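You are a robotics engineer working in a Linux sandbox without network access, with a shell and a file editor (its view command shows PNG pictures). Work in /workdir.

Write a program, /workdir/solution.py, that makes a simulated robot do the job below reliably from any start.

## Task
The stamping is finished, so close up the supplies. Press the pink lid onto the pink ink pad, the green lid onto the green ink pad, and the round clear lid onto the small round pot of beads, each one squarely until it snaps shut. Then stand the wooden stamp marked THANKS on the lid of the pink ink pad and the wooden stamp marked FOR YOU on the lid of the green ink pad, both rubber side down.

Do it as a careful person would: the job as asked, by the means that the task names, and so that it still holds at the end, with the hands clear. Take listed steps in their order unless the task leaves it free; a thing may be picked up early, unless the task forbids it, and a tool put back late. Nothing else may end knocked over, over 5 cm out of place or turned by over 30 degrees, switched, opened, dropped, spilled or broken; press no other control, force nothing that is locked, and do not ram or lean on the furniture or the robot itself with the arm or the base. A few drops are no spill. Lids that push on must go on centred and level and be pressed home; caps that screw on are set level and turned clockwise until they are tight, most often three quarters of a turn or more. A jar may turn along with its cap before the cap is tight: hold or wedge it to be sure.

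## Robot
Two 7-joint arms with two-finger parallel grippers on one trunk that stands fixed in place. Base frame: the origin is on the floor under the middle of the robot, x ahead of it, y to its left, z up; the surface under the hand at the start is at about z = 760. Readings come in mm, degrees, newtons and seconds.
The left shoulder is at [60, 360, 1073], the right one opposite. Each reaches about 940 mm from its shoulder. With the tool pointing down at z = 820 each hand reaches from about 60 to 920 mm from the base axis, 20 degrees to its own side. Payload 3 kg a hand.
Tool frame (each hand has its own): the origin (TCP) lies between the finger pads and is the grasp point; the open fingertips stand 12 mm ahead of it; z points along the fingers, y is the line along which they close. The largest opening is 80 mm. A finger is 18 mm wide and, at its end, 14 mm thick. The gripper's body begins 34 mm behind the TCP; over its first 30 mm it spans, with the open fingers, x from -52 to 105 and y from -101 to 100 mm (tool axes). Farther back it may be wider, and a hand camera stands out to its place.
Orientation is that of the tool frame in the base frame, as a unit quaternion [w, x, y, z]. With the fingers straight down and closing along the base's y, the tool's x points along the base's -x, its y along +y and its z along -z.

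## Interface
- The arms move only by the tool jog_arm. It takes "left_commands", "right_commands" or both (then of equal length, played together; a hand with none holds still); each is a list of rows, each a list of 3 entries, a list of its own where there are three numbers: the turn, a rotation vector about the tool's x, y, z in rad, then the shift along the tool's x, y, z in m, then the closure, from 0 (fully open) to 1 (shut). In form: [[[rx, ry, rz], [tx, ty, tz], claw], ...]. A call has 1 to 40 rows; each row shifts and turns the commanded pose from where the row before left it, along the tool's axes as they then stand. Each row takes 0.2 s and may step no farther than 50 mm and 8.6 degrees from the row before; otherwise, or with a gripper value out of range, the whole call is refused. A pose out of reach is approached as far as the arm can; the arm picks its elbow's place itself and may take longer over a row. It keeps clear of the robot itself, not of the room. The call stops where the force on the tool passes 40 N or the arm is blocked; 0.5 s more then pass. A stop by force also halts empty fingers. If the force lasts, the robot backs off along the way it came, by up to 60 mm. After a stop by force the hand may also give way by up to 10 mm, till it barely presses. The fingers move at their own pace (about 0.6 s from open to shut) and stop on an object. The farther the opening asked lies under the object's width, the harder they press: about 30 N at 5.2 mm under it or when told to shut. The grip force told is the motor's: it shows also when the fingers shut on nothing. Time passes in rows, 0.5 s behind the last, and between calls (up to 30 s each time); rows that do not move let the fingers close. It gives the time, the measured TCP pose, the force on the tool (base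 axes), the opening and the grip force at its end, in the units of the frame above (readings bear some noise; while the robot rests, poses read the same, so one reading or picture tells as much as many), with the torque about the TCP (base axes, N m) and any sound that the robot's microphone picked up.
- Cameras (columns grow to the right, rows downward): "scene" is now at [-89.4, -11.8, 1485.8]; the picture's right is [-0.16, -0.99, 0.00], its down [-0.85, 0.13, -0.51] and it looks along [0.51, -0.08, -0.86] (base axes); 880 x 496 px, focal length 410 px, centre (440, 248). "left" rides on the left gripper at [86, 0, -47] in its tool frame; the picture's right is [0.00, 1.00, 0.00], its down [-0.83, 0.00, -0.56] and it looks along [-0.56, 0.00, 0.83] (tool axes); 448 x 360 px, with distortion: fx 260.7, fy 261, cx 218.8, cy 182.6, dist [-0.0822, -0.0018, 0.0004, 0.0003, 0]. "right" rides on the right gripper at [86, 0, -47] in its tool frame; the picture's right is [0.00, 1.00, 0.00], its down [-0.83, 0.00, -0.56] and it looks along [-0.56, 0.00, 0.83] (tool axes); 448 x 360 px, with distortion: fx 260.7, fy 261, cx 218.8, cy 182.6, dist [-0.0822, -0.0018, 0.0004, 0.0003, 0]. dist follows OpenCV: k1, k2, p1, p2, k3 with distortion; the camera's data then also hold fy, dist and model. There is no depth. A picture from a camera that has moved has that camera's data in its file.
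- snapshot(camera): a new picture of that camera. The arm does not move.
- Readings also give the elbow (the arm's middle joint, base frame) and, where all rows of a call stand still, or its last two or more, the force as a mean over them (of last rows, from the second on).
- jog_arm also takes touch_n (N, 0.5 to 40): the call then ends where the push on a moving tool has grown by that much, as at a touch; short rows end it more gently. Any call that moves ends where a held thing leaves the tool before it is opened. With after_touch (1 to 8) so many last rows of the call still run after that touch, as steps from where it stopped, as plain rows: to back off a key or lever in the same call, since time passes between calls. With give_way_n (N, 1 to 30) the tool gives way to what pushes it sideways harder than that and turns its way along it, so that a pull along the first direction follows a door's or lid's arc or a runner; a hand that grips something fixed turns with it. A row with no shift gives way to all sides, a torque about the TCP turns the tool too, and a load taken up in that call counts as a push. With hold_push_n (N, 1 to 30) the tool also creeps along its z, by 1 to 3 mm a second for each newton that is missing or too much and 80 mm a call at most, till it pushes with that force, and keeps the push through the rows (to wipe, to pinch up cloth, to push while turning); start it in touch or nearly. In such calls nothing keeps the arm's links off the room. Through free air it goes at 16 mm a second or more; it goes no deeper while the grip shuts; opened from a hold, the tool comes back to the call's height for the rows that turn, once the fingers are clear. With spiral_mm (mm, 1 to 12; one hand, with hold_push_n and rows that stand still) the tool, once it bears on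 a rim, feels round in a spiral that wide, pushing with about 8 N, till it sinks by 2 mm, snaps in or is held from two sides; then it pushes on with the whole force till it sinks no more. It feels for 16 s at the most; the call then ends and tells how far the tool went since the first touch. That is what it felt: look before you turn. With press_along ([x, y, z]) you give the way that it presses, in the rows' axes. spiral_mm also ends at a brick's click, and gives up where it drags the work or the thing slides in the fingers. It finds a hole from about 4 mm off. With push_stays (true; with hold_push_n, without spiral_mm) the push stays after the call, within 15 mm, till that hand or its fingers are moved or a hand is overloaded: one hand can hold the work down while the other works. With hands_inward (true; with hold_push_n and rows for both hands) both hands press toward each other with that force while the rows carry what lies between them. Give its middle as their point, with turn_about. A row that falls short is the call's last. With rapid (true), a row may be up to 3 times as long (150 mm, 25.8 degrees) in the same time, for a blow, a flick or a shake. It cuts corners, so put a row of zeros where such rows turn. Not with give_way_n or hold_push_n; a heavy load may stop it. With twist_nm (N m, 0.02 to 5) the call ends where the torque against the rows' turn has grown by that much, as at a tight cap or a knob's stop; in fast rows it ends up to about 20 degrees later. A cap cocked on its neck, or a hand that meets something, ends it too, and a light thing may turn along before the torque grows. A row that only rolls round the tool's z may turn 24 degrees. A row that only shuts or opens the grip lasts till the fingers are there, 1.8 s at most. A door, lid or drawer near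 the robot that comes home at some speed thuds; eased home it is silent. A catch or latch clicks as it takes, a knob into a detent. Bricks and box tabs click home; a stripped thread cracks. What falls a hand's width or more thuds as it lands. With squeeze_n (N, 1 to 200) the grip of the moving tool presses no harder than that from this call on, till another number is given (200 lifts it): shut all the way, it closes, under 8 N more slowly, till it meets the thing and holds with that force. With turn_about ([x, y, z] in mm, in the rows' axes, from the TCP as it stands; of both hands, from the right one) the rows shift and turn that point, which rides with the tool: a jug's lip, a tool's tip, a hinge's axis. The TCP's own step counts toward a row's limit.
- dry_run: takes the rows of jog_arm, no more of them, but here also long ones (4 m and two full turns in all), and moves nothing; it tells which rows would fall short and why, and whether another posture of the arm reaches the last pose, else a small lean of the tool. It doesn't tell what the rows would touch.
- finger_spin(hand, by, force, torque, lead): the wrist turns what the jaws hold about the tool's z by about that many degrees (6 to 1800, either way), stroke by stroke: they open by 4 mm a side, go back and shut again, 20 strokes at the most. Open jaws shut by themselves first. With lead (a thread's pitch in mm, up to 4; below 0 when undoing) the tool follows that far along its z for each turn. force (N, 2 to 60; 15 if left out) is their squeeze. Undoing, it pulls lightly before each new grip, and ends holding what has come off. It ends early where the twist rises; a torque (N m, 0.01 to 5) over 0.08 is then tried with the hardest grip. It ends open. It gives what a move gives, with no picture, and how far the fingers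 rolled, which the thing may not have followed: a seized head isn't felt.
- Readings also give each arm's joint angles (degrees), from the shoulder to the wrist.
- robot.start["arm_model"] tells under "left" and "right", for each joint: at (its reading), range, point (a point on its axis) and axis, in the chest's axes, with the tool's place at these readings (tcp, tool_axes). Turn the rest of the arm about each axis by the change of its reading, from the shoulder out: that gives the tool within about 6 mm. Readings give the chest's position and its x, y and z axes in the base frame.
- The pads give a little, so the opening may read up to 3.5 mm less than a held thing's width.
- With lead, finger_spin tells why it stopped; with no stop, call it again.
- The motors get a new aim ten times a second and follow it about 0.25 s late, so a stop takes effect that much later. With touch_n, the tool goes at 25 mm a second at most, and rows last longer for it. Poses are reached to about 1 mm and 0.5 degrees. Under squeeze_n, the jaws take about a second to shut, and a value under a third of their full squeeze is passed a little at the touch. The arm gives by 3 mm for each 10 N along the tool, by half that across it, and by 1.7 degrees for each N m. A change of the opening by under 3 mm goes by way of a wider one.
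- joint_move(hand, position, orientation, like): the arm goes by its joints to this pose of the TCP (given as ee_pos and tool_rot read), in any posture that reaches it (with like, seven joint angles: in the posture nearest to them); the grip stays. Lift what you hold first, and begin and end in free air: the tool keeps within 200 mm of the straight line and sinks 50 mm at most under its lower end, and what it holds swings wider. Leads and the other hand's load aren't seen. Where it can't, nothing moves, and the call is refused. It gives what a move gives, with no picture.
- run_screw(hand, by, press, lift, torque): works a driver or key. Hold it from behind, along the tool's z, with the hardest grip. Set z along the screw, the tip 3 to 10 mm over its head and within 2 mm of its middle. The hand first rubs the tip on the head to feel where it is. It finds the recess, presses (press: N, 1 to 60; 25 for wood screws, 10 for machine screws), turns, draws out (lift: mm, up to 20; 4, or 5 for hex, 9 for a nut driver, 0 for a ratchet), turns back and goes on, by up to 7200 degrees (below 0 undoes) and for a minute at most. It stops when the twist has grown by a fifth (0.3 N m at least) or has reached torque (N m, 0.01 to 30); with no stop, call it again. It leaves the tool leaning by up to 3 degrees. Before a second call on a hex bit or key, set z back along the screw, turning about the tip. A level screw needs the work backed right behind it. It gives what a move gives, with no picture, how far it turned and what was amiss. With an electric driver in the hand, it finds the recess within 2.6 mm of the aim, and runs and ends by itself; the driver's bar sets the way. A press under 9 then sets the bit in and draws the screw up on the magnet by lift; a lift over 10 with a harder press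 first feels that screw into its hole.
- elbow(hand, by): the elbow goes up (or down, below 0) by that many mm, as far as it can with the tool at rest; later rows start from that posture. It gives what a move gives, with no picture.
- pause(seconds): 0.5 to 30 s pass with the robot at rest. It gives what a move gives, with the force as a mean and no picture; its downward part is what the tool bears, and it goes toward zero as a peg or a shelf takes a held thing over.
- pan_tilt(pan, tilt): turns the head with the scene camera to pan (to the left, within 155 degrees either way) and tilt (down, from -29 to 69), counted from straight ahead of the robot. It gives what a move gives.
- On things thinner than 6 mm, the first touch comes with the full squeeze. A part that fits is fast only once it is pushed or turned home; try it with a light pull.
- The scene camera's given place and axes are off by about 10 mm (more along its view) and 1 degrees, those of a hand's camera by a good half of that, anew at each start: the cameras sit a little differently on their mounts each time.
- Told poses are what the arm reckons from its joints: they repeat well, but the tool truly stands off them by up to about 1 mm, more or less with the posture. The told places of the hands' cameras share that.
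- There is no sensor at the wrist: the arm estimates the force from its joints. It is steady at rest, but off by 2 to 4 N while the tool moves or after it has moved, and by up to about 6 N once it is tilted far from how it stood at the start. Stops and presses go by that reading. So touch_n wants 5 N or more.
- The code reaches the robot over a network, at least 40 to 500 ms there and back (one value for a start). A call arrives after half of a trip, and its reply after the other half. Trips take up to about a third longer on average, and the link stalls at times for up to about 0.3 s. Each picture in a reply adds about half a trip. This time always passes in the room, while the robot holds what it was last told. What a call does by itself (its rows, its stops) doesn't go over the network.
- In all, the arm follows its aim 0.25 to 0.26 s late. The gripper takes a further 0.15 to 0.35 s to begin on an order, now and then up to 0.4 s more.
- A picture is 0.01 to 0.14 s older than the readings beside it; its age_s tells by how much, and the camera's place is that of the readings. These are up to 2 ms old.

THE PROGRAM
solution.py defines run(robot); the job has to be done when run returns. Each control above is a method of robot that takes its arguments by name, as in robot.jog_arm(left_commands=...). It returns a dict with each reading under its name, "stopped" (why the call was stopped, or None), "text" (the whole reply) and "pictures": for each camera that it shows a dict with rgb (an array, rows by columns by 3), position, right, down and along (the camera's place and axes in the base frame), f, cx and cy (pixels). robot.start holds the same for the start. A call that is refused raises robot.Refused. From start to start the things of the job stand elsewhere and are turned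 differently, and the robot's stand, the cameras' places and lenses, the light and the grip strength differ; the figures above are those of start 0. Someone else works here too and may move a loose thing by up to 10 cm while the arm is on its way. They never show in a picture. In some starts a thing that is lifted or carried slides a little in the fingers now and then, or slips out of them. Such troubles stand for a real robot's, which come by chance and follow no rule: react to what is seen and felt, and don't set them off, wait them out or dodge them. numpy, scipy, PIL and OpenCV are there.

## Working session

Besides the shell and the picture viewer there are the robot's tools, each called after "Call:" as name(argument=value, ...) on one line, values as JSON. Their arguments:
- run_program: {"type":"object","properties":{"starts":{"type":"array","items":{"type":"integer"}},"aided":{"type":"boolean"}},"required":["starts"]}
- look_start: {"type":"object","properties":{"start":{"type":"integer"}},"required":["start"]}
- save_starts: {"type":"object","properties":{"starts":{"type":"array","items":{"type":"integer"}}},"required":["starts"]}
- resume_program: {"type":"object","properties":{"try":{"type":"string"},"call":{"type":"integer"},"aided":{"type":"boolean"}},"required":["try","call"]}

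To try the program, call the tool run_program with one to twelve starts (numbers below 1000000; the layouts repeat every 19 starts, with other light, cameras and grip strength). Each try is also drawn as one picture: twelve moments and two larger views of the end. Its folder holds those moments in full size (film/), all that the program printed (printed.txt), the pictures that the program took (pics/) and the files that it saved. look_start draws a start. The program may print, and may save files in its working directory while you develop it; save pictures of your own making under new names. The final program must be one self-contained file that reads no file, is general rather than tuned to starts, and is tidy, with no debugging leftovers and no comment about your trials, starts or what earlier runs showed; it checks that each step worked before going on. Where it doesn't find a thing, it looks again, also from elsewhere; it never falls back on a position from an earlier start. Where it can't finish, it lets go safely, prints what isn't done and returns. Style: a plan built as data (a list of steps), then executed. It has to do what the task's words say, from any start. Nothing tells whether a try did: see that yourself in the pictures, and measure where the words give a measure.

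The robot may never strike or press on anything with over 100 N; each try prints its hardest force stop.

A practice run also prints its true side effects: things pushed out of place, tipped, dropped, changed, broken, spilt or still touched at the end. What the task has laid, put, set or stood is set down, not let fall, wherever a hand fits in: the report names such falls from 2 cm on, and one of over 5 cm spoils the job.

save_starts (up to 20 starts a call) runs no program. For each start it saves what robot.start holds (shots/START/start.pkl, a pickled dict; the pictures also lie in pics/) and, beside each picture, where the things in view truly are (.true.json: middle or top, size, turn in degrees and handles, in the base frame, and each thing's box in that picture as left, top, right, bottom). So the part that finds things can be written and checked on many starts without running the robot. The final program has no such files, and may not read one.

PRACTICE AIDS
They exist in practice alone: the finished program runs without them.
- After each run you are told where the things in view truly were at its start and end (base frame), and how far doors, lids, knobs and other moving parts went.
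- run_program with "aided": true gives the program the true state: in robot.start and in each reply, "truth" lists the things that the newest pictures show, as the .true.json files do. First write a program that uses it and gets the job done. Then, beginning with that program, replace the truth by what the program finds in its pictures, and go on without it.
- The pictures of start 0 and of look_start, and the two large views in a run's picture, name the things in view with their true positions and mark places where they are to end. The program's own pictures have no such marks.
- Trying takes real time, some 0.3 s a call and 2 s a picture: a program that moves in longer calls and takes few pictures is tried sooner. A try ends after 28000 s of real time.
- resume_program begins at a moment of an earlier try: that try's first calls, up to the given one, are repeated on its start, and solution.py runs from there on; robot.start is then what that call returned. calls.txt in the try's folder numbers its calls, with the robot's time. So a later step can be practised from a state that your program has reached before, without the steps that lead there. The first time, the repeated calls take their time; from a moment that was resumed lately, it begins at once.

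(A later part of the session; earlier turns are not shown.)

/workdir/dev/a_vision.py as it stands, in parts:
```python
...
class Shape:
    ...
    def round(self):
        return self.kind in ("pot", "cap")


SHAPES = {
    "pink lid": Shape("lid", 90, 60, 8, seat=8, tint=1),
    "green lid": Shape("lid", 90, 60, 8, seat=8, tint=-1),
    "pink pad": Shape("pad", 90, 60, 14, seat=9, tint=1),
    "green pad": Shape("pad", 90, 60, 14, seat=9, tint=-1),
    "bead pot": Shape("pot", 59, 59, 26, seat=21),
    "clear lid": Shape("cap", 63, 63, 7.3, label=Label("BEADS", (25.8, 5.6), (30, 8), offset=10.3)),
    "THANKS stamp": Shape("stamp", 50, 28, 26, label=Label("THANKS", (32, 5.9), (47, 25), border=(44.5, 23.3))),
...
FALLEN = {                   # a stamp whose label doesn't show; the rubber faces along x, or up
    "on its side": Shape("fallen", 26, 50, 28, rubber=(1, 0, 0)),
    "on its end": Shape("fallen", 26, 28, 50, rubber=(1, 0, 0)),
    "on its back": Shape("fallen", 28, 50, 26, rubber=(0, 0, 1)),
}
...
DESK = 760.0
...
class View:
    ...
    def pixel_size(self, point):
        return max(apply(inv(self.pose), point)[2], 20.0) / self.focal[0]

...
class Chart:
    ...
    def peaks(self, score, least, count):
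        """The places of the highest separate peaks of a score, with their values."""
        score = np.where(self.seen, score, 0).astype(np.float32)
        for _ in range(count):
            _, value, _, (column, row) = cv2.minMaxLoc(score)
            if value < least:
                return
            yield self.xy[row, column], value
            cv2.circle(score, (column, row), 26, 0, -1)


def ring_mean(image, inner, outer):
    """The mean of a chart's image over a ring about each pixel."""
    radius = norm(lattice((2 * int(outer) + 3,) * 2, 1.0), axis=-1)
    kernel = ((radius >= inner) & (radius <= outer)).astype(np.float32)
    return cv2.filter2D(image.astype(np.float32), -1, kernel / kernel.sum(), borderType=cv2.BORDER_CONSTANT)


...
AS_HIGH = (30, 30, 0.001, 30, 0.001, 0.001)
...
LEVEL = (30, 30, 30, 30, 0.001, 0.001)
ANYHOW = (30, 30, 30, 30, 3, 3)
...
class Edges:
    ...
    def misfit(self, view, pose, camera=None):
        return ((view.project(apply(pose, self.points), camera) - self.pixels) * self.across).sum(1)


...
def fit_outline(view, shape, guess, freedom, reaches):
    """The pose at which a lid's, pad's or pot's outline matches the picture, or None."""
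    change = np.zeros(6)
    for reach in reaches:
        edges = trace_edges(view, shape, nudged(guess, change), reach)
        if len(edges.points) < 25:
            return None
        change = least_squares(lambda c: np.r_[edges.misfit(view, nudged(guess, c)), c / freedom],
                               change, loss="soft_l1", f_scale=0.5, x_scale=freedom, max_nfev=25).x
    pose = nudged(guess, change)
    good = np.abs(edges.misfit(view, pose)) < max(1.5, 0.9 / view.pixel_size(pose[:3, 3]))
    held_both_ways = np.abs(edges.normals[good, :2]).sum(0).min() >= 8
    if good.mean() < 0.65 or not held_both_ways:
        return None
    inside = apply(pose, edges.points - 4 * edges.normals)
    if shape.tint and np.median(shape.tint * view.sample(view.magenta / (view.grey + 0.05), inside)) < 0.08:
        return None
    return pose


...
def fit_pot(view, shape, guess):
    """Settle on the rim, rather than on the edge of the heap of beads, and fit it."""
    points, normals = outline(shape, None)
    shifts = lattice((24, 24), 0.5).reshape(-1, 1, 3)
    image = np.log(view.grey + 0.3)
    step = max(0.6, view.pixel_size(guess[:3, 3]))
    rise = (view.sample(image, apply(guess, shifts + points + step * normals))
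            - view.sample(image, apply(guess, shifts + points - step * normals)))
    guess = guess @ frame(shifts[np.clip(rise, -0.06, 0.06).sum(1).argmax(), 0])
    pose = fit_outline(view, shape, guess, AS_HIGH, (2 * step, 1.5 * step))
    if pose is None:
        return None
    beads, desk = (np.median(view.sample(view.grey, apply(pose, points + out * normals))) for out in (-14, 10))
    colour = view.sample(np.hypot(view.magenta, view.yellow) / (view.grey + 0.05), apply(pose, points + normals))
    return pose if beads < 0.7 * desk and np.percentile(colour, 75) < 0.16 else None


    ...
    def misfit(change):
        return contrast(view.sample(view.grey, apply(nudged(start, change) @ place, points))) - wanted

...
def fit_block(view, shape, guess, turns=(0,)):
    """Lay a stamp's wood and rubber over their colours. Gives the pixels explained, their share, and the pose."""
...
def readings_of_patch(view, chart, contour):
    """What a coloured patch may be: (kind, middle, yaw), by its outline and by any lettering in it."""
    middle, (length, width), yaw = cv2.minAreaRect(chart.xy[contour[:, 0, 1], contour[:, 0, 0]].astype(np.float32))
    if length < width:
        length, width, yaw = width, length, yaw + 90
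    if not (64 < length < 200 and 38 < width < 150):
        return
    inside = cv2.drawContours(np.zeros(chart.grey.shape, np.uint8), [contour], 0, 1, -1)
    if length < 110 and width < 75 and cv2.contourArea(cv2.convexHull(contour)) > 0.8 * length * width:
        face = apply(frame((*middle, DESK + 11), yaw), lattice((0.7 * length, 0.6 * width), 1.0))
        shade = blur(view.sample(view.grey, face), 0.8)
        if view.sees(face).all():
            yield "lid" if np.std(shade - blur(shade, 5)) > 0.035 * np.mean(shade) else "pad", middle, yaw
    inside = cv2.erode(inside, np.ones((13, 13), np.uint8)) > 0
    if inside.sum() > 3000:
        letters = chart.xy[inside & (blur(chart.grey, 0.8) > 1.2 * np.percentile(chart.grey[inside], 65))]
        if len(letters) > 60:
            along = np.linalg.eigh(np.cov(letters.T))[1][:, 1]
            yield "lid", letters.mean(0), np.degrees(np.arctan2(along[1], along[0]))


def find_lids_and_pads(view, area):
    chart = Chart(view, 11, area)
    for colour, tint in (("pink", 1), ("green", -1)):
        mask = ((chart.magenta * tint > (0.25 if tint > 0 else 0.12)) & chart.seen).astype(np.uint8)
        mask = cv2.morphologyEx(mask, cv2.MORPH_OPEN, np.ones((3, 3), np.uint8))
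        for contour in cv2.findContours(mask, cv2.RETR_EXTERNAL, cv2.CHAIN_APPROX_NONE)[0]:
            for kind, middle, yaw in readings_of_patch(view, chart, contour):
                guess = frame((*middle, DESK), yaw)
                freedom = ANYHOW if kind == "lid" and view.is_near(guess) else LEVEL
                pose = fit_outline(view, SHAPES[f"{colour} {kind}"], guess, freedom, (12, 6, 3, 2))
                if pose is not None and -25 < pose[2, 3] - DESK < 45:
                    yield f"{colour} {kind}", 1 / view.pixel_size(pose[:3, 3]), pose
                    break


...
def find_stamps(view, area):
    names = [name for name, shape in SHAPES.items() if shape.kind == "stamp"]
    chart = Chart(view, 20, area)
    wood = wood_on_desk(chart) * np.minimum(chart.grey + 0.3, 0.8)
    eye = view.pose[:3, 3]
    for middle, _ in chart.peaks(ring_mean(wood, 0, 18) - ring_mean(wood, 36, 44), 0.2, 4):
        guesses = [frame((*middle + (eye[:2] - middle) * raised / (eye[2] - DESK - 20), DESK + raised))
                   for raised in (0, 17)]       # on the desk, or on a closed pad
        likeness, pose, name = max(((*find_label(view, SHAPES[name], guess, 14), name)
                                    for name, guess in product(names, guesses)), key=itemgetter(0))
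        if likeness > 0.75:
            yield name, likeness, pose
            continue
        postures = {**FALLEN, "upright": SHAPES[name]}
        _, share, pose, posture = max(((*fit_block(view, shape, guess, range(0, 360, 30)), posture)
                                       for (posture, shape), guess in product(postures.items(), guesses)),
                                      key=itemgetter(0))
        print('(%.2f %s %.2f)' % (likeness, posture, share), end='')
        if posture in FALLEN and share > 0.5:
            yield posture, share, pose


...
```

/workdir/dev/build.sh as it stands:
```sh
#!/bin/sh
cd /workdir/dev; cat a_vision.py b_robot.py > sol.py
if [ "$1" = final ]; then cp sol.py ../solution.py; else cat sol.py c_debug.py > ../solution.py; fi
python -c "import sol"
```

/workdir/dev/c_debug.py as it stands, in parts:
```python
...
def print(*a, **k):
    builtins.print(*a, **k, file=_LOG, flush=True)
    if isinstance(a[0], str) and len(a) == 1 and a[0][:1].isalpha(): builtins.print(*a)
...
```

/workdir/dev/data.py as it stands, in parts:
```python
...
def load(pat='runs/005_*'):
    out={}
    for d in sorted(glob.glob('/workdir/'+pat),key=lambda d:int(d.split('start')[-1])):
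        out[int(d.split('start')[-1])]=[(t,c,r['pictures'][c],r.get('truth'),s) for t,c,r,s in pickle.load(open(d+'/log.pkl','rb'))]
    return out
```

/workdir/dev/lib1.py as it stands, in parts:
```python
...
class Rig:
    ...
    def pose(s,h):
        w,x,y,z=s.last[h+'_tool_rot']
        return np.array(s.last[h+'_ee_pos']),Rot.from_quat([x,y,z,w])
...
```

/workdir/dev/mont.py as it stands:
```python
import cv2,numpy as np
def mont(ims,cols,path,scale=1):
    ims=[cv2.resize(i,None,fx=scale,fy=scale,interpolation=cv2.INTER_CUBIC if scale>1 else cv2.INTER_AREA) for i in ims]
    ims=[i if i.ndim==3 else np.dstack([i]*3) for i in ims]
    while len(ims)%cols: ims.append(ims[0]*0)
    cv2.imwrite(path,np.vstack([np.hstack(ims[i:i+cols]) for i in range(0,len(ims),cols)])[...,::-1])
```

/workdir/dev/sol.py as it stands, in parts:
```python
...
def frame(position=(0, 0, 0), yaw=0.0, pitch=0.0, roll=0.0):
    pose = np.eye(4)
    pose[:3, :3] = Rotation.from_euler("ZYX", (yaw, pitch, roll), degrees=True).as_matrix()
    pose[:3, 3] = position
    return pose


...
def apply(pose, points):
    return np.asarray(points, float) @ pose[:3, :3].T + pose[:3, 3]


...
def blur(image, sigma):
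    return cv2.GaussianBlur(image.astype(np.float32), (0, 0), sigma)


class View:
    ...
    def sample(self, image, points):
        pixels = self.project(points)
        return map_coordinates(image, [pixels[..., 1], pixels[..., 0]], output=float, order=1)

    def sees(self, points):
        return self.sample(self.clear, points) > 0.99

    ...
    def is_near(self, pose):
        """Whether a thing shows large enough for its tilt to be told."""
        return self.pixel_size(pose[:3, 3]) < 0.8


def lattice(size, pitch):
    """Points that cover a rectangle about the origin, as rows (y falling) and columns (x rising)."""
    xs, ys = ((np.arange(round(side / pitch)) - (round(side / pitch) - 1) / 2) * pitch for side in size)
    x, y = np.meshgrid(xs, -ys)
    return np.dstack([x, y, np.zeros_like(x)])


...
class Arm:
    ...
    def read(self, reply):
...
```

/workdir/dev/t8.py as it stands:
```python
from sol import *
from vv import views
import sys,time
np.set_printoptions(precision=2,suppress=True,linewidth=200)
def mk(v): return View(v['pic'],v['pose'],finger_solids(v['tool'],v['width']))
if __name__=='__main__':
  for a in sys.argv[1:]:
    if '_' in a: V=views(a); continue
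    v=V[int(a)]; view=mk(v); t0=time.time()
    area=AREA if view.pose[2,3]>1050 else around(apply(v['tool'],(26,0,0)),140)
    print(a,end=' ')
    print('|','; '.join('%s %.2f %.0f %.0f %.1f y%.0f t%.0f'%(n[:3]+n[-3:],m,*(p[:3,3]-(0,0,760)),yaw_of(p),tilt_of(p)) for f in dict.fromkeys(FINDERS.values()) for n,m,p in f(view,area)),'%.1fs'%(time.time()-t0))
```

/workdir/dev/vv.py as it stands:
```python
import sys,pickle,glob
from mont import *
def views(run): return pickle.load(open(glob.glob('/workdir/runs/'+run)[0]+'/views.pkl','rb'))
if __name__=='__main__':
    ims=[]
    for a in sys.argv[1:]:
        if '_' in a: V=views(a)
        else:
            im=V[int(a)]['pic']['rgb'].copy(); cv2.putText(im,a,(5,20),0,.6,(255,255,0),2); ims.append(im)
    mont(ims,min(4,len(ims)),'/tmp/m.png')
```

```bash
cd /workdir/runs; sed -n 56,66p 007_start3/log.txt | cut -c1-220;  sed -n 254,264p 007_start3/log.txt | cut -c1-220; sed -n 56,78p 007_start6/log.txt | cut -c1-220; cat 007_start6/printed.txt | tail -20 | cut -c1-400
```

```text
 v36 #136 H154 pinlid 598 228 9.6 t0
 v37 #138 H154 pinlid 598 228 9.8 t0
ROUTE THANKS stamp ('left', 180, 0, 28, 7.0, -35) t=283
 v38 confirm THANKS stamp [ 578.7 -157.8  760. ] y110.1 t0.0 TRUE [579.0, -158.0, 773.0] 110.0
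   home [ 578.7 -157.8  808. ] yaw -70 err [-1.  -0.4 -1.9]
   #147 l [578.2, -157.8, 779.1] F [0.4, -0.1, -0.5] w 42.5 8  
   #148 l [578.2, -157.9, 776.5] F [0.2, 0.3, 0.1] w 42.5 7  
 picked [ 578.3 -157.9  776.5] 27.7 held [-0.1  0.  16.5] seen None
THANKS stamp: it slipped out of the fingers
 v39 #155 H154 
 v40 #157 H155 
 v220 #565 H155 grelid 448 -190 9.2 t0
 v221 #567 H155 grelid 448 -191 9.3 t0
ROUTE FOR YOU stamp ('right', 180, 0, 28, 2.0, 107) t=1638
 v222 confirm FOR YOU stamp [ 566.5 -292.5  760. ] y-167.0 t0.0 TRUE [567.0, -293.0, 773.0] -167.0
   home [ 566.5 -292.5  808. ] yaw 13 err [ 0.6 -0.7 -0.8]
   #576 r [567.2, -293.0, 780.3] F [0.0, 1.2, 2.3] w 32.4 8  
   #577 r [567.3, -293.3, 777.1] F [0.0, 1.1, 3.4] w 32.4 7  
 picked [ 567.3 -293.3  777.2] 27.7 held [ 0.5  0.  17.2] seen None
   #580 r [504.8, -222.8, 830.7] F [-0.3, 1.0, 1.1] w 0.0 None the held thing left the tool; the commanded pose is now the  
FOR YOU stamp: it slipped out of the fingers
 v223 #584 H154 grelid 449 -190 9.3 t0
 v36 #136 H155 pinlid 480 281 9.7 t0
 v37 #138 H155 pinlid 480 281 9.6 t0
ROUTE THANKS stamp ('right', 180, 0, 28, 7.0, 176) t=285
 v38 confirm THANKS stamp [ 510.3 -445.2  760. ] y-84.9 t0.0 TRUE [511.0, -445.0, 773.0] -85.0
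   home [ 510.3 -445.2  808. ] yaw 95 err [ 0.3 -0.2  1.2]
   #148 r [510.2, -445.2, 782.3] F [0.2, 0.0, 2.1] w 42.4 8  
   #149 r [510.2, -445.6, 778.8] F [-0.4, 0.6, 1.7] w 42.4 7  
 picked [ 510.2 -445.7  778.8] 27.6 held [-0.5  0.  18.8] seen None
   #152 r [499.9, -326.9, 820.9] F [-0.4, 0.1, 2.1] w 0.0 None the held thing left the tool; the commanded pose is now the  
THANKS stamp: it slipped out of the fingers
 v39 #156 H156 
 v40 #158 H156 THAamp 507 -410 0.9 t0
 v41 #161 H154 pinlid 480 281 9.7 t0
 v42 #163 H154 pinlid 480 281 9.8 t0
ROUTE THANKS stamp ('right', 180, 0, 28, 7.0, 176) t=332
 v43 confirm THANKS stamp [ 506.6 -409.2  760. ] y-81.8 t0.0 TRUE [507.0, -409.0, 773.0] -82.0
   home [ 506.6 -409.2  808. ] yaw 98 err [-0.2  0.1  1.4]
   #173 r [506.8, -408.9, 782.0] F [0.2, 2.2, 3.5] w 42.0 8  
   #174 r [506.8, -408.9, 779.2] F [-1.0, 2.9, 2.1] w 42.0 7  
 picked [ 506.8 -409.   779.2] 27.6 held [ 0.1  0.  19.2] seen None
   #177 r [494.1, -270.0, 822.4] F [0.2, 1.5, 2.3] w 0.0 None the held thing left the tool; the commanded pose is now the  
THANKS stamp: it slipped out of the fingers
 v44 #181 H157 FORamp 480 -224 0.1 t0
THANKS stamp: it slipped out of the fingers
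THANKS stamp: it slipped out of the fingers
THANKS stamp: the THANKS stamp is nowhere to be seen
THANKS stamp: the THANKS stamp is nowhere to be seen
THANKS stamp: the THANKS stamp is nowhere to be seen
THANKS stamp: the THANKS stamp is nowhere to be seen
THANKS stamp: the THANKS stamp is nowhere to be seen
THANKS stamp: the THANKS stamp is nowhere to be seen
THANKS stamp: the THANKS stamp is nowhere to be seen
THANKS stamp: the THANKS stamp is nowhere to be seen
THANKS stamp: the THANKS stamp is nowhere to be seen
THANKS stamp: the THANKS stamp is nowhere to be seen
THANKS stamp: the THANKS stamp is nowhere to be seen
THANKS stamp: the THANKS stamp is nowhere to be seen
THANKS stamp: the THANKS stamp is nowhere to be seen
THANKS stamp: the THANKS stamp is nowhere to be seen
Not done: the THANKS stamp is not on the pink lid.
```

```bash
cd /workdir/dev; python vv.py 007_start3 39 41 42 43 224 225 007_start6 45 46 007_start13 47 48 007_start7 27 007_start8 22; python t8.py 007_start3 39 41 42 43 224 225 007_start6 45 46 007_start13 47 48 007_start7 27 007_start8 22
```

```text
39 (0.37 on its side 0.76)(0.33 on its side 0.50)(0.38 on its side 0.76)(0.43 on its side 0.00)| on ide 0.76 622 -154 0.0 y-171 t0; on ide 0.50 378 -43 0.0 y155 t0; on ide 0.76 622 -154 0.0 y-171 t0 5.5s
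41 (0.47 upright 0.71)(0.44 on its side 0.59)(0.41 upright 0.75)| grelid 0.72 449 -191 7.3 y107 t0; FORamp 0.92 567 -293 -0.1 y-167 t0; on ide 0.59 622 -156 0.0 y-170 t0 6.4s
42 (0.46 on its side 0.35)(0.53 on its side 0.66)(0.49 upright 0.64)| FORamp 0.89 567 -293 0.5 y-167 t0; on ide 0.66 622 -155 0.0 y-172 t0 5.7s
43 (0.61 upright 0.54)(0.28 on its side 0.36)| FORamp 0.90 567 -293 0.5 y-167 t0 4.1s
224 (0.26 on its side 0.00)(0.33 on its side 0.59)(0.31 on its side 0.00)(0.33 on its side 0.59)| on ide 0.59 556 -288 0.0 y119 t0; on ide 0.59 556 -288 0.0 y120 t0 5.6s
225 (0.40 on its side 0.61)(0.38 on its end -0.84)(0.35 on its end -0.84)(0.35 on its end -0.85)| grelid 0.72 449 -191 7.8 y107 t0; on ide 0.61 556 -289 0.0 y120 t0 7.4s
45 (0.47 on its side 0.85)(0.47 upright 0.37)(0.48 on its side 0.85)| FORamp 0.84 480 -224 0.9 y135 t0; on ide 0.85 467 -361 0.0 y27 t0; on ide 0.85 467 -361 0.0 y27 t0 5.4s
46 (0.41 on its side 0.60)(0.30 on its back 0.00)(0.36 on its end -0.90)| grelid 0.71 534 -81 7.9 y2 t0; FORamp 0.89 480 -226 4.6 y136 t0; on ide 0.60 467 -361 0.0 y26 t0 6.1s
47 (0.54 on its side 0.54)(0.53 on its side 0.54)| pinlid 0.72 664 288 8.5 y79 t0; clelid 0.58 512 406 14.5 y0 t0; clelid 0.83 513 402 19.2 y0 t0; clelid 0.96 515 397 24.9 y0 t0; on ide 0.54 626 65 0.0 y-71 t0; on ide 0.54 626 65 0.0 y-71 t0 4.4s
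48 (0.49 upright 0.87)| pinlid 0.72 665 288 9.1 y79 t0; clelid 0.60 514 401 19.8 y1 t0; clelid 0.81 515 402 24.8 y1 t0; clelid 0.96 516 402 28.5 y1 t0 3.4s
27 (0.32 upright 0.71)(0.32 on its side 0.76)(0.44 on its side 0.76)(0.42 on its side 0.00)| grelid 1.59 576 -74 -12.5 y59 t17; grelid 1.69 548 -69 8.1 y72 t14; on ide 0.76 413 23 17.0 y174 t0; on ide 0.76 413 22 17.0 y175 t0 7.0s
22 | pinlid 2.01 513 77 23.9 y62 t21 0.3s
```

View /tmp/m.png

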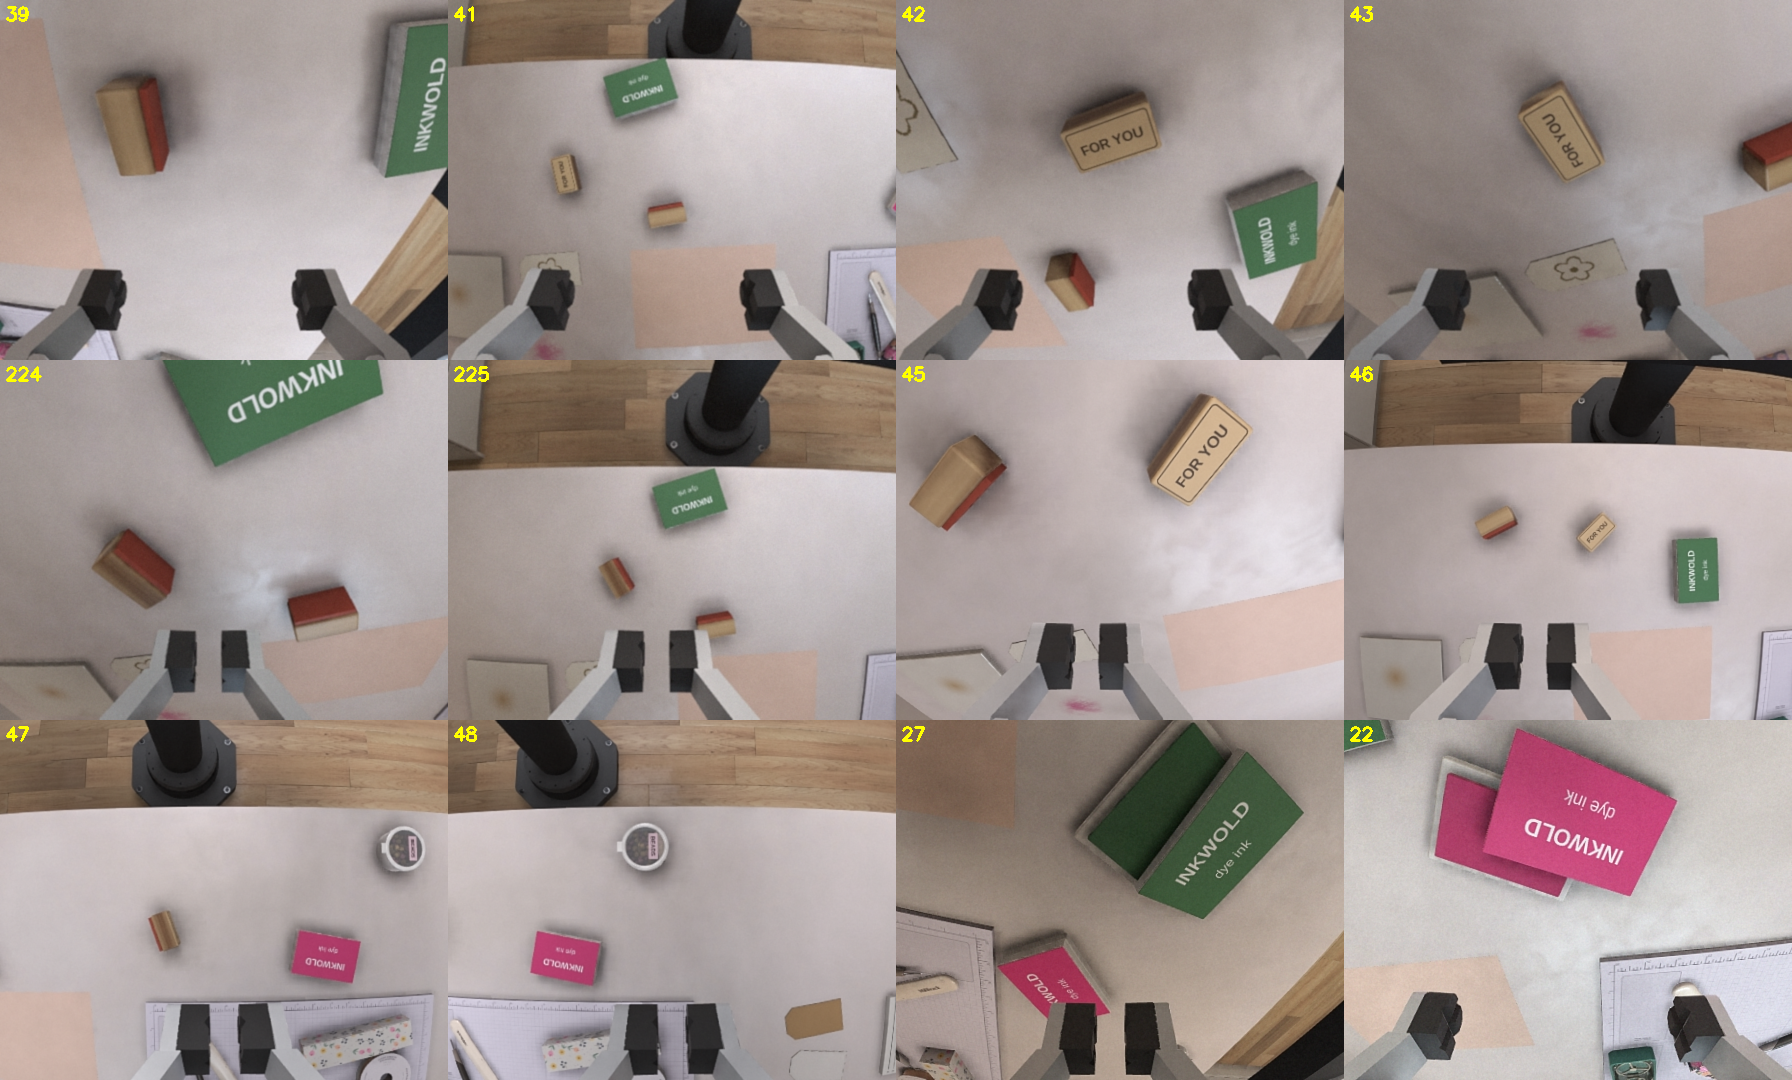

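```bash
cd /workdir/dev; cat > mkset.py <<'E'
import pickle,glob,numpy as np
from vv import views
S=[]
for s in (1,2,3,4,5,6,7,8,9,10,11,13):
    V=views('007_start%d'%s); seen=set()
    for i,v in enumerate(V):
        key=(tuple(np.round(v['tool'][:3,3]/15)),tuple(np.round(v['tool'][:2,0]*3)),tuple(tuple(np.round(np.array(o['centre'])/4)) for o in v['truth'] or [] if 'centre' in o))
        if key in seen: continue
        seen.add(key); v['id']='007_start%d %d'%(s,i); v['i']=i; S.append(v)
    print(s,len(V),len(S))
pickle.dump(S,open('set7.pkl','wb'))
print(S[20]['truth'])
E
python mkset.py; python - <<'E'
from vv import views
for r,i in (('007_start8',22),('007_start7',27),('007_start3',39)):
    print([ {k:o[k] for k in o if k!='box'} for o in views(r)[i]['truth'] if 'pad' in o['name'] or 'stamp' in o['name']])
E
```

```text
1 61 51
2 71 101
3 502 209
4 56 257
5 56 304
6 482 435
7 449 544
8 802 704
9 62 758
10 66 815
11 59 867
13 432 971
[{'name': 'ink pad', 'centre': [631.0, 72.0, 767.0], 'size': [90.0, 60.0, 14.0], 'yaw': 76.0, 'tilt': 0, 'foot_top_z': [760.0, 774.0]}, {'name': 'ink pad', 'centre': [581.0, -132.0, 767.0], 'size': [90.0, 60.0, 14.0], 'yaw': 172.0, 'tilt': 0, 'foot_top_z': [760.0, 774.0]}, {'name': 'bead pot', 'centre': [568.0, 277.0, 773.0], 'size': [59.0, 59.0, 26.0], 'yaw': 141.0, 'tilt': 0, 'foot_top_z': [760.0, 786.0]}, {'name': 'rubber stamp', 'centre': [459.0, -288.0, 773.0], 'size': [50.0, 28.0, 26.0], 'yaw': 11.0, 'tilt': 0, 'foot_top_z': [760.0, 786.0]}, {'name': 'ink pad lid', 'centre': [480.0, 50.0, 764.0], 'size': [90.0, 60.0, 8.0], 'yaw': -90.0, 'tilt': 0, 'foot_top_z': [760.0, 768.0]}, {'name': 'rubber stamp', 'centre': [595.0, -413.0, 773.0], 'size': [50.0, 28.0, 26.0], 'yaw': 9.0, 'tilt': 0, 'foot_top_z': [760.0, 786.0]}, {'name':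 'ink pad lid', 'centre': [480.0, -110.0, 764.0], 'size': [90.0, 60.0, 8.0], 'yaw': -90.0, 'tilt': 0, 'foot_top_z': [760.0, 768.0]}, {'name': 'bead pot lid', 'centre': [477.0, 200.0, 763.0], 'size': [63.0, 68.0, 7.0], 'yaw': -90.0, 'tilt': 0, 'foot_top_z': [760.0, 767.0]}, {'name': 'bone folder', 'centre': [779.0, 144.0, 768.0], 'size': [152.0, 22.0, 5.0], 'yaw': -148.0, 'tilt': 0, 'foot_top_z': [765.0, 770.0]}, {'name': 'peach paper sheet', 'centre': [745.0, -150.0, 760.0], 'corners': [[823.0, -252.0, 760.0], [815.0, -42.0, 760.0], [667.0, -48.0, 761.0], [675.0, -258.0, 760.0]], 'top_z': 761.0, 'own_corners': [[667.0, -48.0, 761.0], [675.0, -258.0, 760.0], [823.0, -252.0, 760.0], [815.0, -42.0, 760.0]], 'lies_open': 1.0}, {'name': 'ball stylus', 'centre': [809.0, 118.0, 770.0], 'size': [136.0, 10.0, 10.0], 'yaw': -164.0, 'tilt': 0, 'foot_top_z': [765.0, 775.0]}, {'name': 'flowered gift box lid', 'centre': [739.0, 338.0, 784.0], 'handles': [[722.0, 334.0, 784.0]], 'moves': 'turns', 'axis': [-0.19, 0.98, 0.0], 'pivot': [760.0, 342.0, 785.0], 'now': -0.0, 'shut_open': [0.0, 135.0]}, {'name': 'flowered gift box', 'centre': [741.0, 338.0, 774.0], 'size': [162.0, 40.0, 19.0], 'yaw': -79.0, 'tilt': 0, 'foot_top_z': [765.0, 784.0]}, {'name': 'grid pad', 'centre': [820.0, 252.0, 762.0], 'size': [433.0, 279.0, 5.0], 'yaw': -90.0, 'tilt': 0, 'foot_top_z': [760.0, 765.0]}, {'name': 'chipboard tag', 'centre': [715.0, 650.0, 761.0], 'size': [90.0, 50.0, 1.0], 'yaw': -82.0, 'tilt': 0, 'foot_top_z': [760.0, 761.0]}]
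[{'name': 'ink pad', 'centre': [520.0, 37.0, 767.0], 'size': [90.0, 60.0, 14.0], 'yaw': 62.0, 'tilt': 0, 'foot_top_z': [760.0, 774.0]}, {'name': 'ink pad', 'centre': [431.0, -272.0, 767.0], 'size': [90.0, 60.0, 14.0], 'yaw': -77.0, 'tilt': 0, 'foot_top_z': [760.0, 774.0]}, {'name': 'rubber stamp', 'centre': [536.0, -305.0, 773.0], 'size': [50.0, 28.0, 26.0], 'yaw': -101.0, 'tilt': 0, 'foot_top_z': [760.0, 786.0]}, {'name': 'ink pad lid', 'centre': [514.0, 78.0, 774.0], 'size': [90.0, 60.0, 8.0], 'yaw': -118.0, 'tilt': 12, 'foot_top_z': [760.0, 787.0]}, {'name': 'rubber stamp', 'centre': [540.0, -159.0, 773.0], 'size': [50.0, 28.0, 26.0], 'yaw': -164.0, 'tilt': 0, 'foot_top_z': [760.0, 786.0]}, {'name': 'ink pad lid', 'centre': [430.0, -60.0, 764.0], 'size': [90.0, 60.0, 8.0], 'yaw': -90.0, 'tilt': 0, 'foot_top_z': [760.0, 768.0]}, {'name': 'grid pad', 'centre': [770.0, 302.0, 762.0], 'size': [433.0, 279.0, 5.0], 'yaw': -90.0, 'tilt': 0, 'foot_top_z': [760.0, 765.0]}]
[{'name': 'ink pad', 'centre': [622.0, 79.0, 767.0], 'size': [90.0, 60.0, 14.0], 'yaw': -54.0, 'tilt': 0, 'foot_top_z': [760.0, 774.0]}, {'name': 'ink pad', 'centre': [583.0, -80.0, 767.0], 'size': [90.0, 60.0, 14.0], 'yaw': 62.0, 'tilt': 0, 'foot_top_z': [760.0, 774.0]}, {'name': 'rubber stamp', 'centre': [549.0, -278.0, 773.0], 'size': [50.0, 28.0, 26.0], 'yaw': 99.0, 'tilt': 0, 'foot_top_z': [760.0, 786.0]}, {'name': 'ink pad lid', 'centre': [622.0, 79.0, 773.0], 'size': [90.0, 60.0, 8.0], 'yaw': -54.0, 'tilt': 0, 'foot_top_z': [769.0, 777.0]}, {'name': 'rubber stamp', 'centre': [491.0, -449.0, 773.0], 'size': [50.0, 28.0, 26.0], 'yaw': 169.0, 'tilt': 0, 'foot_top_z': [760.0, 786.0]}, {'name': 'ink pad lid', 'centre': [546.0, -69.0, 772.0], 'size': [90.0, 60.0, 8.0], 'yaw': -108.0, 'tilt': 14, 'foot_top_z':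 [760.0, 784.0]}, {'name': 'grid pad', 'centre': [820.0, 252.0, 762.0], 'size': [433.0, 279.0, 5.0], 'yaw': -90.0, 'tilt': 0, 'foot_top_z': [760.0, 765.0]}]
[{'name': 'ink pad', 'centre': [598.0, 228.0, 767.0], 'size': [90.0, 60.0, 14.0], 'yaw': 145.0, 'tilt': 0, 'foot_top_z': [760.0, 774.0]}, {'name': 'ink pad', 'centre': [449.0, -191.0, 767.0], 'size': [90.0, 60.0, 14.0], 'yaw': -73.0, 'tilt': 0, 'foot_top_z': [760.0, 774.0]}, {'name': 'rubber stamp', 'centre': [622.0, -156.0, 774.0], 'size': [50.0, 28.0, 26.0], 'yaw': 100.0, 'tilt': 90, 'foot_top_z': [760.0, 788.0]}, {'name': 'ink pad lid', 'centre': [598.0, 228.0, 773.0], 'size': [90.0, 60.0, 8.0], 'yaw': -35.0, 'tilt': 0, 'foot_top_z': [769.0, 777.0]}, {'name': 'rubber stamp', 'centre': [567.0, -293.0, 773.0], 'size': [50.0, 28.0, 26.0], 'yaw': -167.0, 'tilt': 0, 'foot_top_z': [760.0, 786.0]}, {'name': 'ink pad lid', 'centre': [449.0, -191.0, 773.0], 'size': [90.0, 60.0, 8.0], 'yaw': -72.0, 'tilt': 0, 'foot_top_z': [769.0, 777.0]}]
```

```bash
cd /workdir/dev; cat > t9.py <<'E'
from sol import *
import pickle
from t8 import mk
S=pickle.load(open('set7.pkl','rb'))
R=[]
for v in S:
    if v['i']<12: continue
    view=None
    T=v['truth']
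    lids=[o for o in T if o['name']=='ink pad lid']; st=[o for o in T if o['name']=='rubber stamp']
    for o in T:
        if o['name'] not in('ink pad','ink pad lid'): continue
        c=np.array(o['centre']); kind='lid' if 'lid' in o['name'] else 'pad'
        if kind=='pad':
            d=min([norm(c[:2]-l['centre'][:2]) for l in lids]+[999])
            if d<10: continue
            if d<70: kind='padcov'
        else:
            if c[2]>790: continue
            if min([norm(c[:2]-l['centre'][:2]) for l in st]+[999])<15: kind='lidstamp'
        view=view or mk(v)
        size=(0.7*90,0.6*60) if 'lid' in kind else (.7*78,.6*48)
        face=apply(frame((*c[:2],c[2]+o['size'][2]/2),o['yaw']),lattice(size,1.0))
        if not view.sees(face).all() or view.pose[2,3]<895: continue
        sh=blur(view.sample(view.grey,face),.8)
        R.append((kind,view.is_near(frame(c)),np.std(sh-blur(sh,5))/sh.mean(),np.percentile(sh,96)/np.percentile(sh,60),v['id']))
for k in ('lid','lidstamp','pad','padcov'):
  for n in (True,False):
    a=np.array([r[2:4] for r in R if r[0]==k and r[1]==n])
    if len(a): print(k,n,len(a),np.round(np.percentile(a[:,0],[0,5,50,95,100]),3),np.round(np.percentile(a[:,1],[0,5,50,95,100]),3))
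E
python t9.py
```

```text
lid True 162 [0.08 0.12 0.19 0.23 0.24] [1.27 1.44 1.81 1.95 2.03]
lid False 344 [0.07 0.1  0.15 0.19 0.21] [1.27 1.36 1.59 1.77 1.92]
lidstamp True 53 [0.12 0.12 0.14 0.17 0.17] [1.08 1.09 1.17 1.24 1.55]
lidstamp False 43 [0.11 0.11 0.15 0.19 0.23] [1.07 1.12 1.3  1.66 1.89]
pad True 33 [0.01 0.01 0.01 0.02 0.02] [1.02 1.02 1.04 1.09 1.12]
pad False 71 [0.   0.01 0.01 0.02 0.02] [1.01 1.01 1.03 1.04 1.05]
padcov True 38 [0.1  0.1  0.13 0.17 0.21] [1.18 1.21 1.45 1.6  1.61]
padcov False 127 [0.08 0.09 0.11 0.14 0.15] [1.07 1.14 1.35 1.7  1.8 ]
```

```bash
cd /workdir/dev; cp a_vision.py a_vision_v2.py; python - <<'E'
s=open('a_vision.py').read()
def rep(a,b):
    global s
    assert s.count(a)==1,(s.count(a),a)
    s=s.replace(a,b)
rep("offset=10.3","offset=10.7")
rep('''    """The pose at which a lid's, pad's or pot's outline matches the picture, or None."""''',
    '''    """Lay a lid's, pad's or pot's outline over the picture. Gives how well it fits (0: not), and the pose."""''')
rep('''        if len(edges.points) < 25:
            return None
''','''        if len(edges.points) < 25:
            return 0, guess
''')
rep('''    good = np.abs(edges.misfit(view, pose)) < max(1.5, 0.9 / view.pixel_size(pose[:3, 3]))
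    held_both_ways = np.abs(edges.normals[good, :2]).sum(0).min() >= 8
    if good.mean() < 0.65 or not held_both_ways:
        return None
    inside = apply(pose, edges.points - 4 * edges.normals)
    if shape.tint and np.median(shape.tint * view.sample(view.magenta / (view.grey + 0.05), inside)) < 0.08:
        return None
    return pose
''','''    misfit = np.abs(edges.misfit(view, pose)) / max(1.5, 0.9 / view.pixel_size(pose[:3, 3]))
    held_both_ways = np.abs(edges.normals[misfit < 1, :2]).sum(0).min() >= 8
    colour = np.median(view.sample(view.magenta / (view.grey + 0.05), apply(pose, edges.points - 4 * edges.normals)))
    if np.mean(misfit < 1) < 0.65 or not held_both_ways or shape.tint and shape.tint * colour < 0.08:
        return 0, guess
    return np.maximum(1 - misfit, 0).mean(), pose
''')
rep('''    pose = fit_outline(view, shape, guess, AS_HIGH, (2 * step, 1.5 * step))
    if pose is None:
        return None
''','''    match, pose = fit_outline(view, shape, guess, AS_HIGH, (2 * step, 1.5 * step))
''')
rep('''    return pose if beads < 0.7 * desk and np.percentile(colour, 75) < 0.16 else None''',
    '''    return match * (beads < 0.7 * desk and np.percentile(colour, 75) < 0.16), pose''')
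rep('''        if view.sees(face).all():
            yield "lid" if np.std(shade - blur(shade, 5)) > 0.035 * np.mean(shade) else "pad", middle, yaw
''','''        if view.sees(face).all():
            yield "lid" if np.std(shade - blur(shade, 5)) > 0.05 * np.mean(shade) else "pad", middle, yaw
''')
rep('''                guess = frame((*middle, DESK), yaw)
                freedom = ANYHOW if kind == "lid" and view.is_near(guess) else LEVEL
                pose = fit_outline(view, SHAPES[f"{colour} {kind}"], guess, freedom, (12, 6, 3, 2))
                if pose is not None and -25 < pose[2, 3] - DESK < 45:
                    yield f"{colour} {kind}", 1 / view.pixel_size(pose[:3, 3]), pose
                    break
''','''                name, guess = f"{colour} {kind}", frame((*middle, DESK), yaw)
                freedom = ANYHOW if kind == "lid" and view.is_near(guess) else LEVEL
                for reaches in ((12, 6, 3, 2), (6, 4, 3, 2)):
                    match, pose = fit_outline(view, SHAPES[name], guess, freedom, reaches)
                    if match and -25 < pose[2, 3] - DESK < 45:
                        yield name, match, pose
''')
rep('''    for middle, _ in chart.peaks(ring_mean(wood, 0, 18) - ring_mean(wood, 36, 44), 0.2, 4):
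''','''    rubber = chart.xy[(chart.magenta > 0.2) & (chart.yellow > -0.04) & chart.seen]
    for middle, _ in chart.peaks(ring_mean(wood, 0, 18) - ring_mean(wood, 36, 44), 0.2, 4):
''')
rep('''            yield name, likeness, pose
            continue
        postures = {**FALLEN, "upright": SHAPES[name]}
        _, share, pose, posture = max(((*fit_block(view, shape, guess, range(0, 360, 30)), posture)
                                       for (posture, shape), guess in product(postures.items(), guesses)),
                                      key=itemgetter(0))
        print('(%.2f %s %.2f)' % (likeness, posture, share), end='')
        if posture in FALLEN and share > 0.5:
            yield posture, share, pose
''','''            yield name, likeness, pose
        elif np.sum(norm(rubber - middle, axis=1) < 35) > 40:
            postures = {**FALLEN, "upright": SHAPES[name]}
            _, share, pose, posture = max(((*fit_block(view, shape, guess, range(0, 360, 30)), posture)
                                           for (posture, shape), guess in product(postures.items(), guesses)),
                                          key=itemgetter(0))
            if posture in FALLEN and share > 0.35:
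                yield posture, share, pose
''')
rep('''        score = np.where(self.seen, score, 0).astype(np.float32)
        for _ in range(count):
''','''        score = np.where(self.seen, score, 0).astype(np.float32)
        score[score < cv2.dilate(score, np.ones((5, 5), np.uint8))] = 0
        for _ in range(count):
''')
open('a_vision.py','w').write(s)
E
./build.sh;  python t8.py 007_start3 39 41 42 43 224 225 007_start6 45 46 007_start13 47 48 007_start7 27 28 29 30 007_start8 20 21 22 23 24
```

```text
39 | on ide 0.76 622 -154 0.0 y-171 t0 2.3s
41 | grelid 0.81 449 -191 7.3 y107 t0; grelid 0.81 449 -191 7.3 y107 t0; grelid 0.81 449 -191 7.3 y107 t0; grelid 0.82 449 -191 7.1 y107 t0; FORamp 0.92 567 -293 -0.1 y-167 t0; on ide 0.59 622 -156 0.0 y-170 t0 5.1s
42 | FORamp 0.89 567 -293 0.5 y-167 t0; on ide 0.66 622 -155 0.0 y-172 t0 3.2s
43 | FORamp 0.90 567 -293 0.5 y-167 t0; on ide 0.36 622 -154 0.0 y-170 t0 2.4s
224 | on ide 0.59 556 -288 0.0 y119 t0 2.7s
225 | grelid 0.84 449 -191 7.8 y107 t0; grelid 0.84 449 -191 7.8 y107 t0; grelid 0.84 449 -191 7.8 y107 t0; grelid 0.84 449 -191 7.7 y107 t0; on ide 0.61 556 -289 0.0 y120 t0 4.6s
45 | FORamp 0.84 480 -224 0.9 y135 t0; on ide 0.85 467 -361 0.0 y27 t0 2.6s
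46 | grelid 0.87 534 -81 7.9 y2 t0; grelid 0.87 534 -81 7.9 y2 t0; grelid 0.86 534 -81 7.9 y-178 t0; grelid 0.87 534 -81 7.9 y-178 t0; FORamp 0.89 480 -226 4.6 y136 t0; on ide 0.60 467 -361 0.0 y26 t0 5.1s
47 | pinlid 0.90 664 288 8.5 y79 t0; pinlid 0.90 664 288 8.5 y79 t0; pinlid 0.90 664 288 8.5 y79 t0; pinlid 0.90 664 288 8.5 y79 t0; clelid 0.58 512 405 14.5 y0 t0; clelid 0.83 513 402 19.2 y0 t0; clelid 0.96 515 397 24.9 y0 t0 2.5s
48 | pinlid 0.90 665 288 9.1 y79 t0; pinlid 0.90 665 288 9.1 y79 t0; pinlid 0.90 665 288 9.1 y79 t0; pinlid 0.90 665 288 9.2 y79 t0; clelid 0.60 514 401 19.8 y1 t0; clelid 0.81 515 401 24.8 y1 t0; clelid 0.96 516 401 28.5 y1 t0 2.7s
27 | grelid 0.54 576 -74 -12.5 y59 t17; grelid 0.50 584 -77 -4.8 y64 t18; grelid 0.87 548 -69 8.1 y72 t14; grelid 0.86 548 -69 8.1 y72 t14 3.4s
28 | grelid 0.75 545 -69 8.2 y72 t0; grelid 0.75 545 -69 8.2 y72 t0; clelid 0.98 479 195 7.7 y-89 t0; clelid 1.01 479 193 11.7 y-90 t0; clelid 0.98 479 191 16.2 y-90 t0; THAamp 0.94 549 -280 -2.6 y98 t0 4.7s
29 | grelid 0.92 548 -69 8.1 y72 t14; grelid 0.92 548 -69 8.1 y73 t14 2.3s
30 | grelid 0.90 536 -69 8.6 y103 t14; grelid 0.90 536 -69 8.6 y103 t14 3.3s
20 | pinlid 1.00 430 99 0.0 y90 t0 0.5s
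21 | pinlid 0.91 514 77 9.7 y62 t11; pinlid 0.76 514 77 5.3 y62 t9 1.3s
22 | pinlid 0.66 513 77 23.9 y62 t21; pinlid 0.94 514 77 10.2 y62 t11 0.4s
23 | pinlid 0.75 512 79 4.3 y62 t0; pinlid 0.75 512 79 4.3 y62 t0; grelid 0.85 429 -59 0.4 y90 t0; grelid 0.85 429 -59 0.4 y90 t0; grelid 0.85 429 -59 0.4 y90 t0; grelid 0.85 429 -59 0.4 y90 t0; clelid 0.90 431 247 7.5 y-89 t0; clelid 0.95 432 245 11.9 y-89 t0; clelid 0.92 433 242 17.6 y-89 t0; FORamp 0.87 539 -160 -3.5 y-164 t0 4.8s
24 Traceback (most recent call last):
  File "/workdir/dev/t8.py", line 12, in <module>
    print('|','; '.join('%s %.2f %.0f %.0f %.1f y%.0f t%.0f'%(n[:3]+n[-3:],m,*(p[:3,3]-(0,0,760)),yaw_of(p),tilt_of(p)) for f in dict.fromkeys(FINDERS.values()) for n,m,p in f(view,area)),'%.1fs'%(time.time()-t0))
              ~~~~~~~~~^^^^^^^^^^^^^^^^^^^^^^^^^^^^^^^^^^^^^^^^^^^^^^^^^^^^^^^^^^^^^^^^^^^^^^^^^^^^^^^^^^^^^^^^^^^^^^^^^^^^^^^^^^^^^^^^^^^^^^^^^^^^^^^^^^^^^^^^^^^^^^^^^^^^^^^^^^^^^^^^^^^^
  File "/workdir/dev/t8.py", line 12, in <genexpr>
    print('|','; '.join('%s %.2f %.0f %.0f %.1f y%.0f t%.0f'%(n[:3]+n[-3:],m,*(p[:3,3]-(0,0,760)),yaw_of(p),tilt_of(p)) for f in dict.fromkeys(FINDERS.values()) for n,m,p in f(view,area)),'%.1fs'%(time.time()-t0))
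                                                                               ~^^^^^^
TypeError: tuple indices must be integers or slices, not tuple
```

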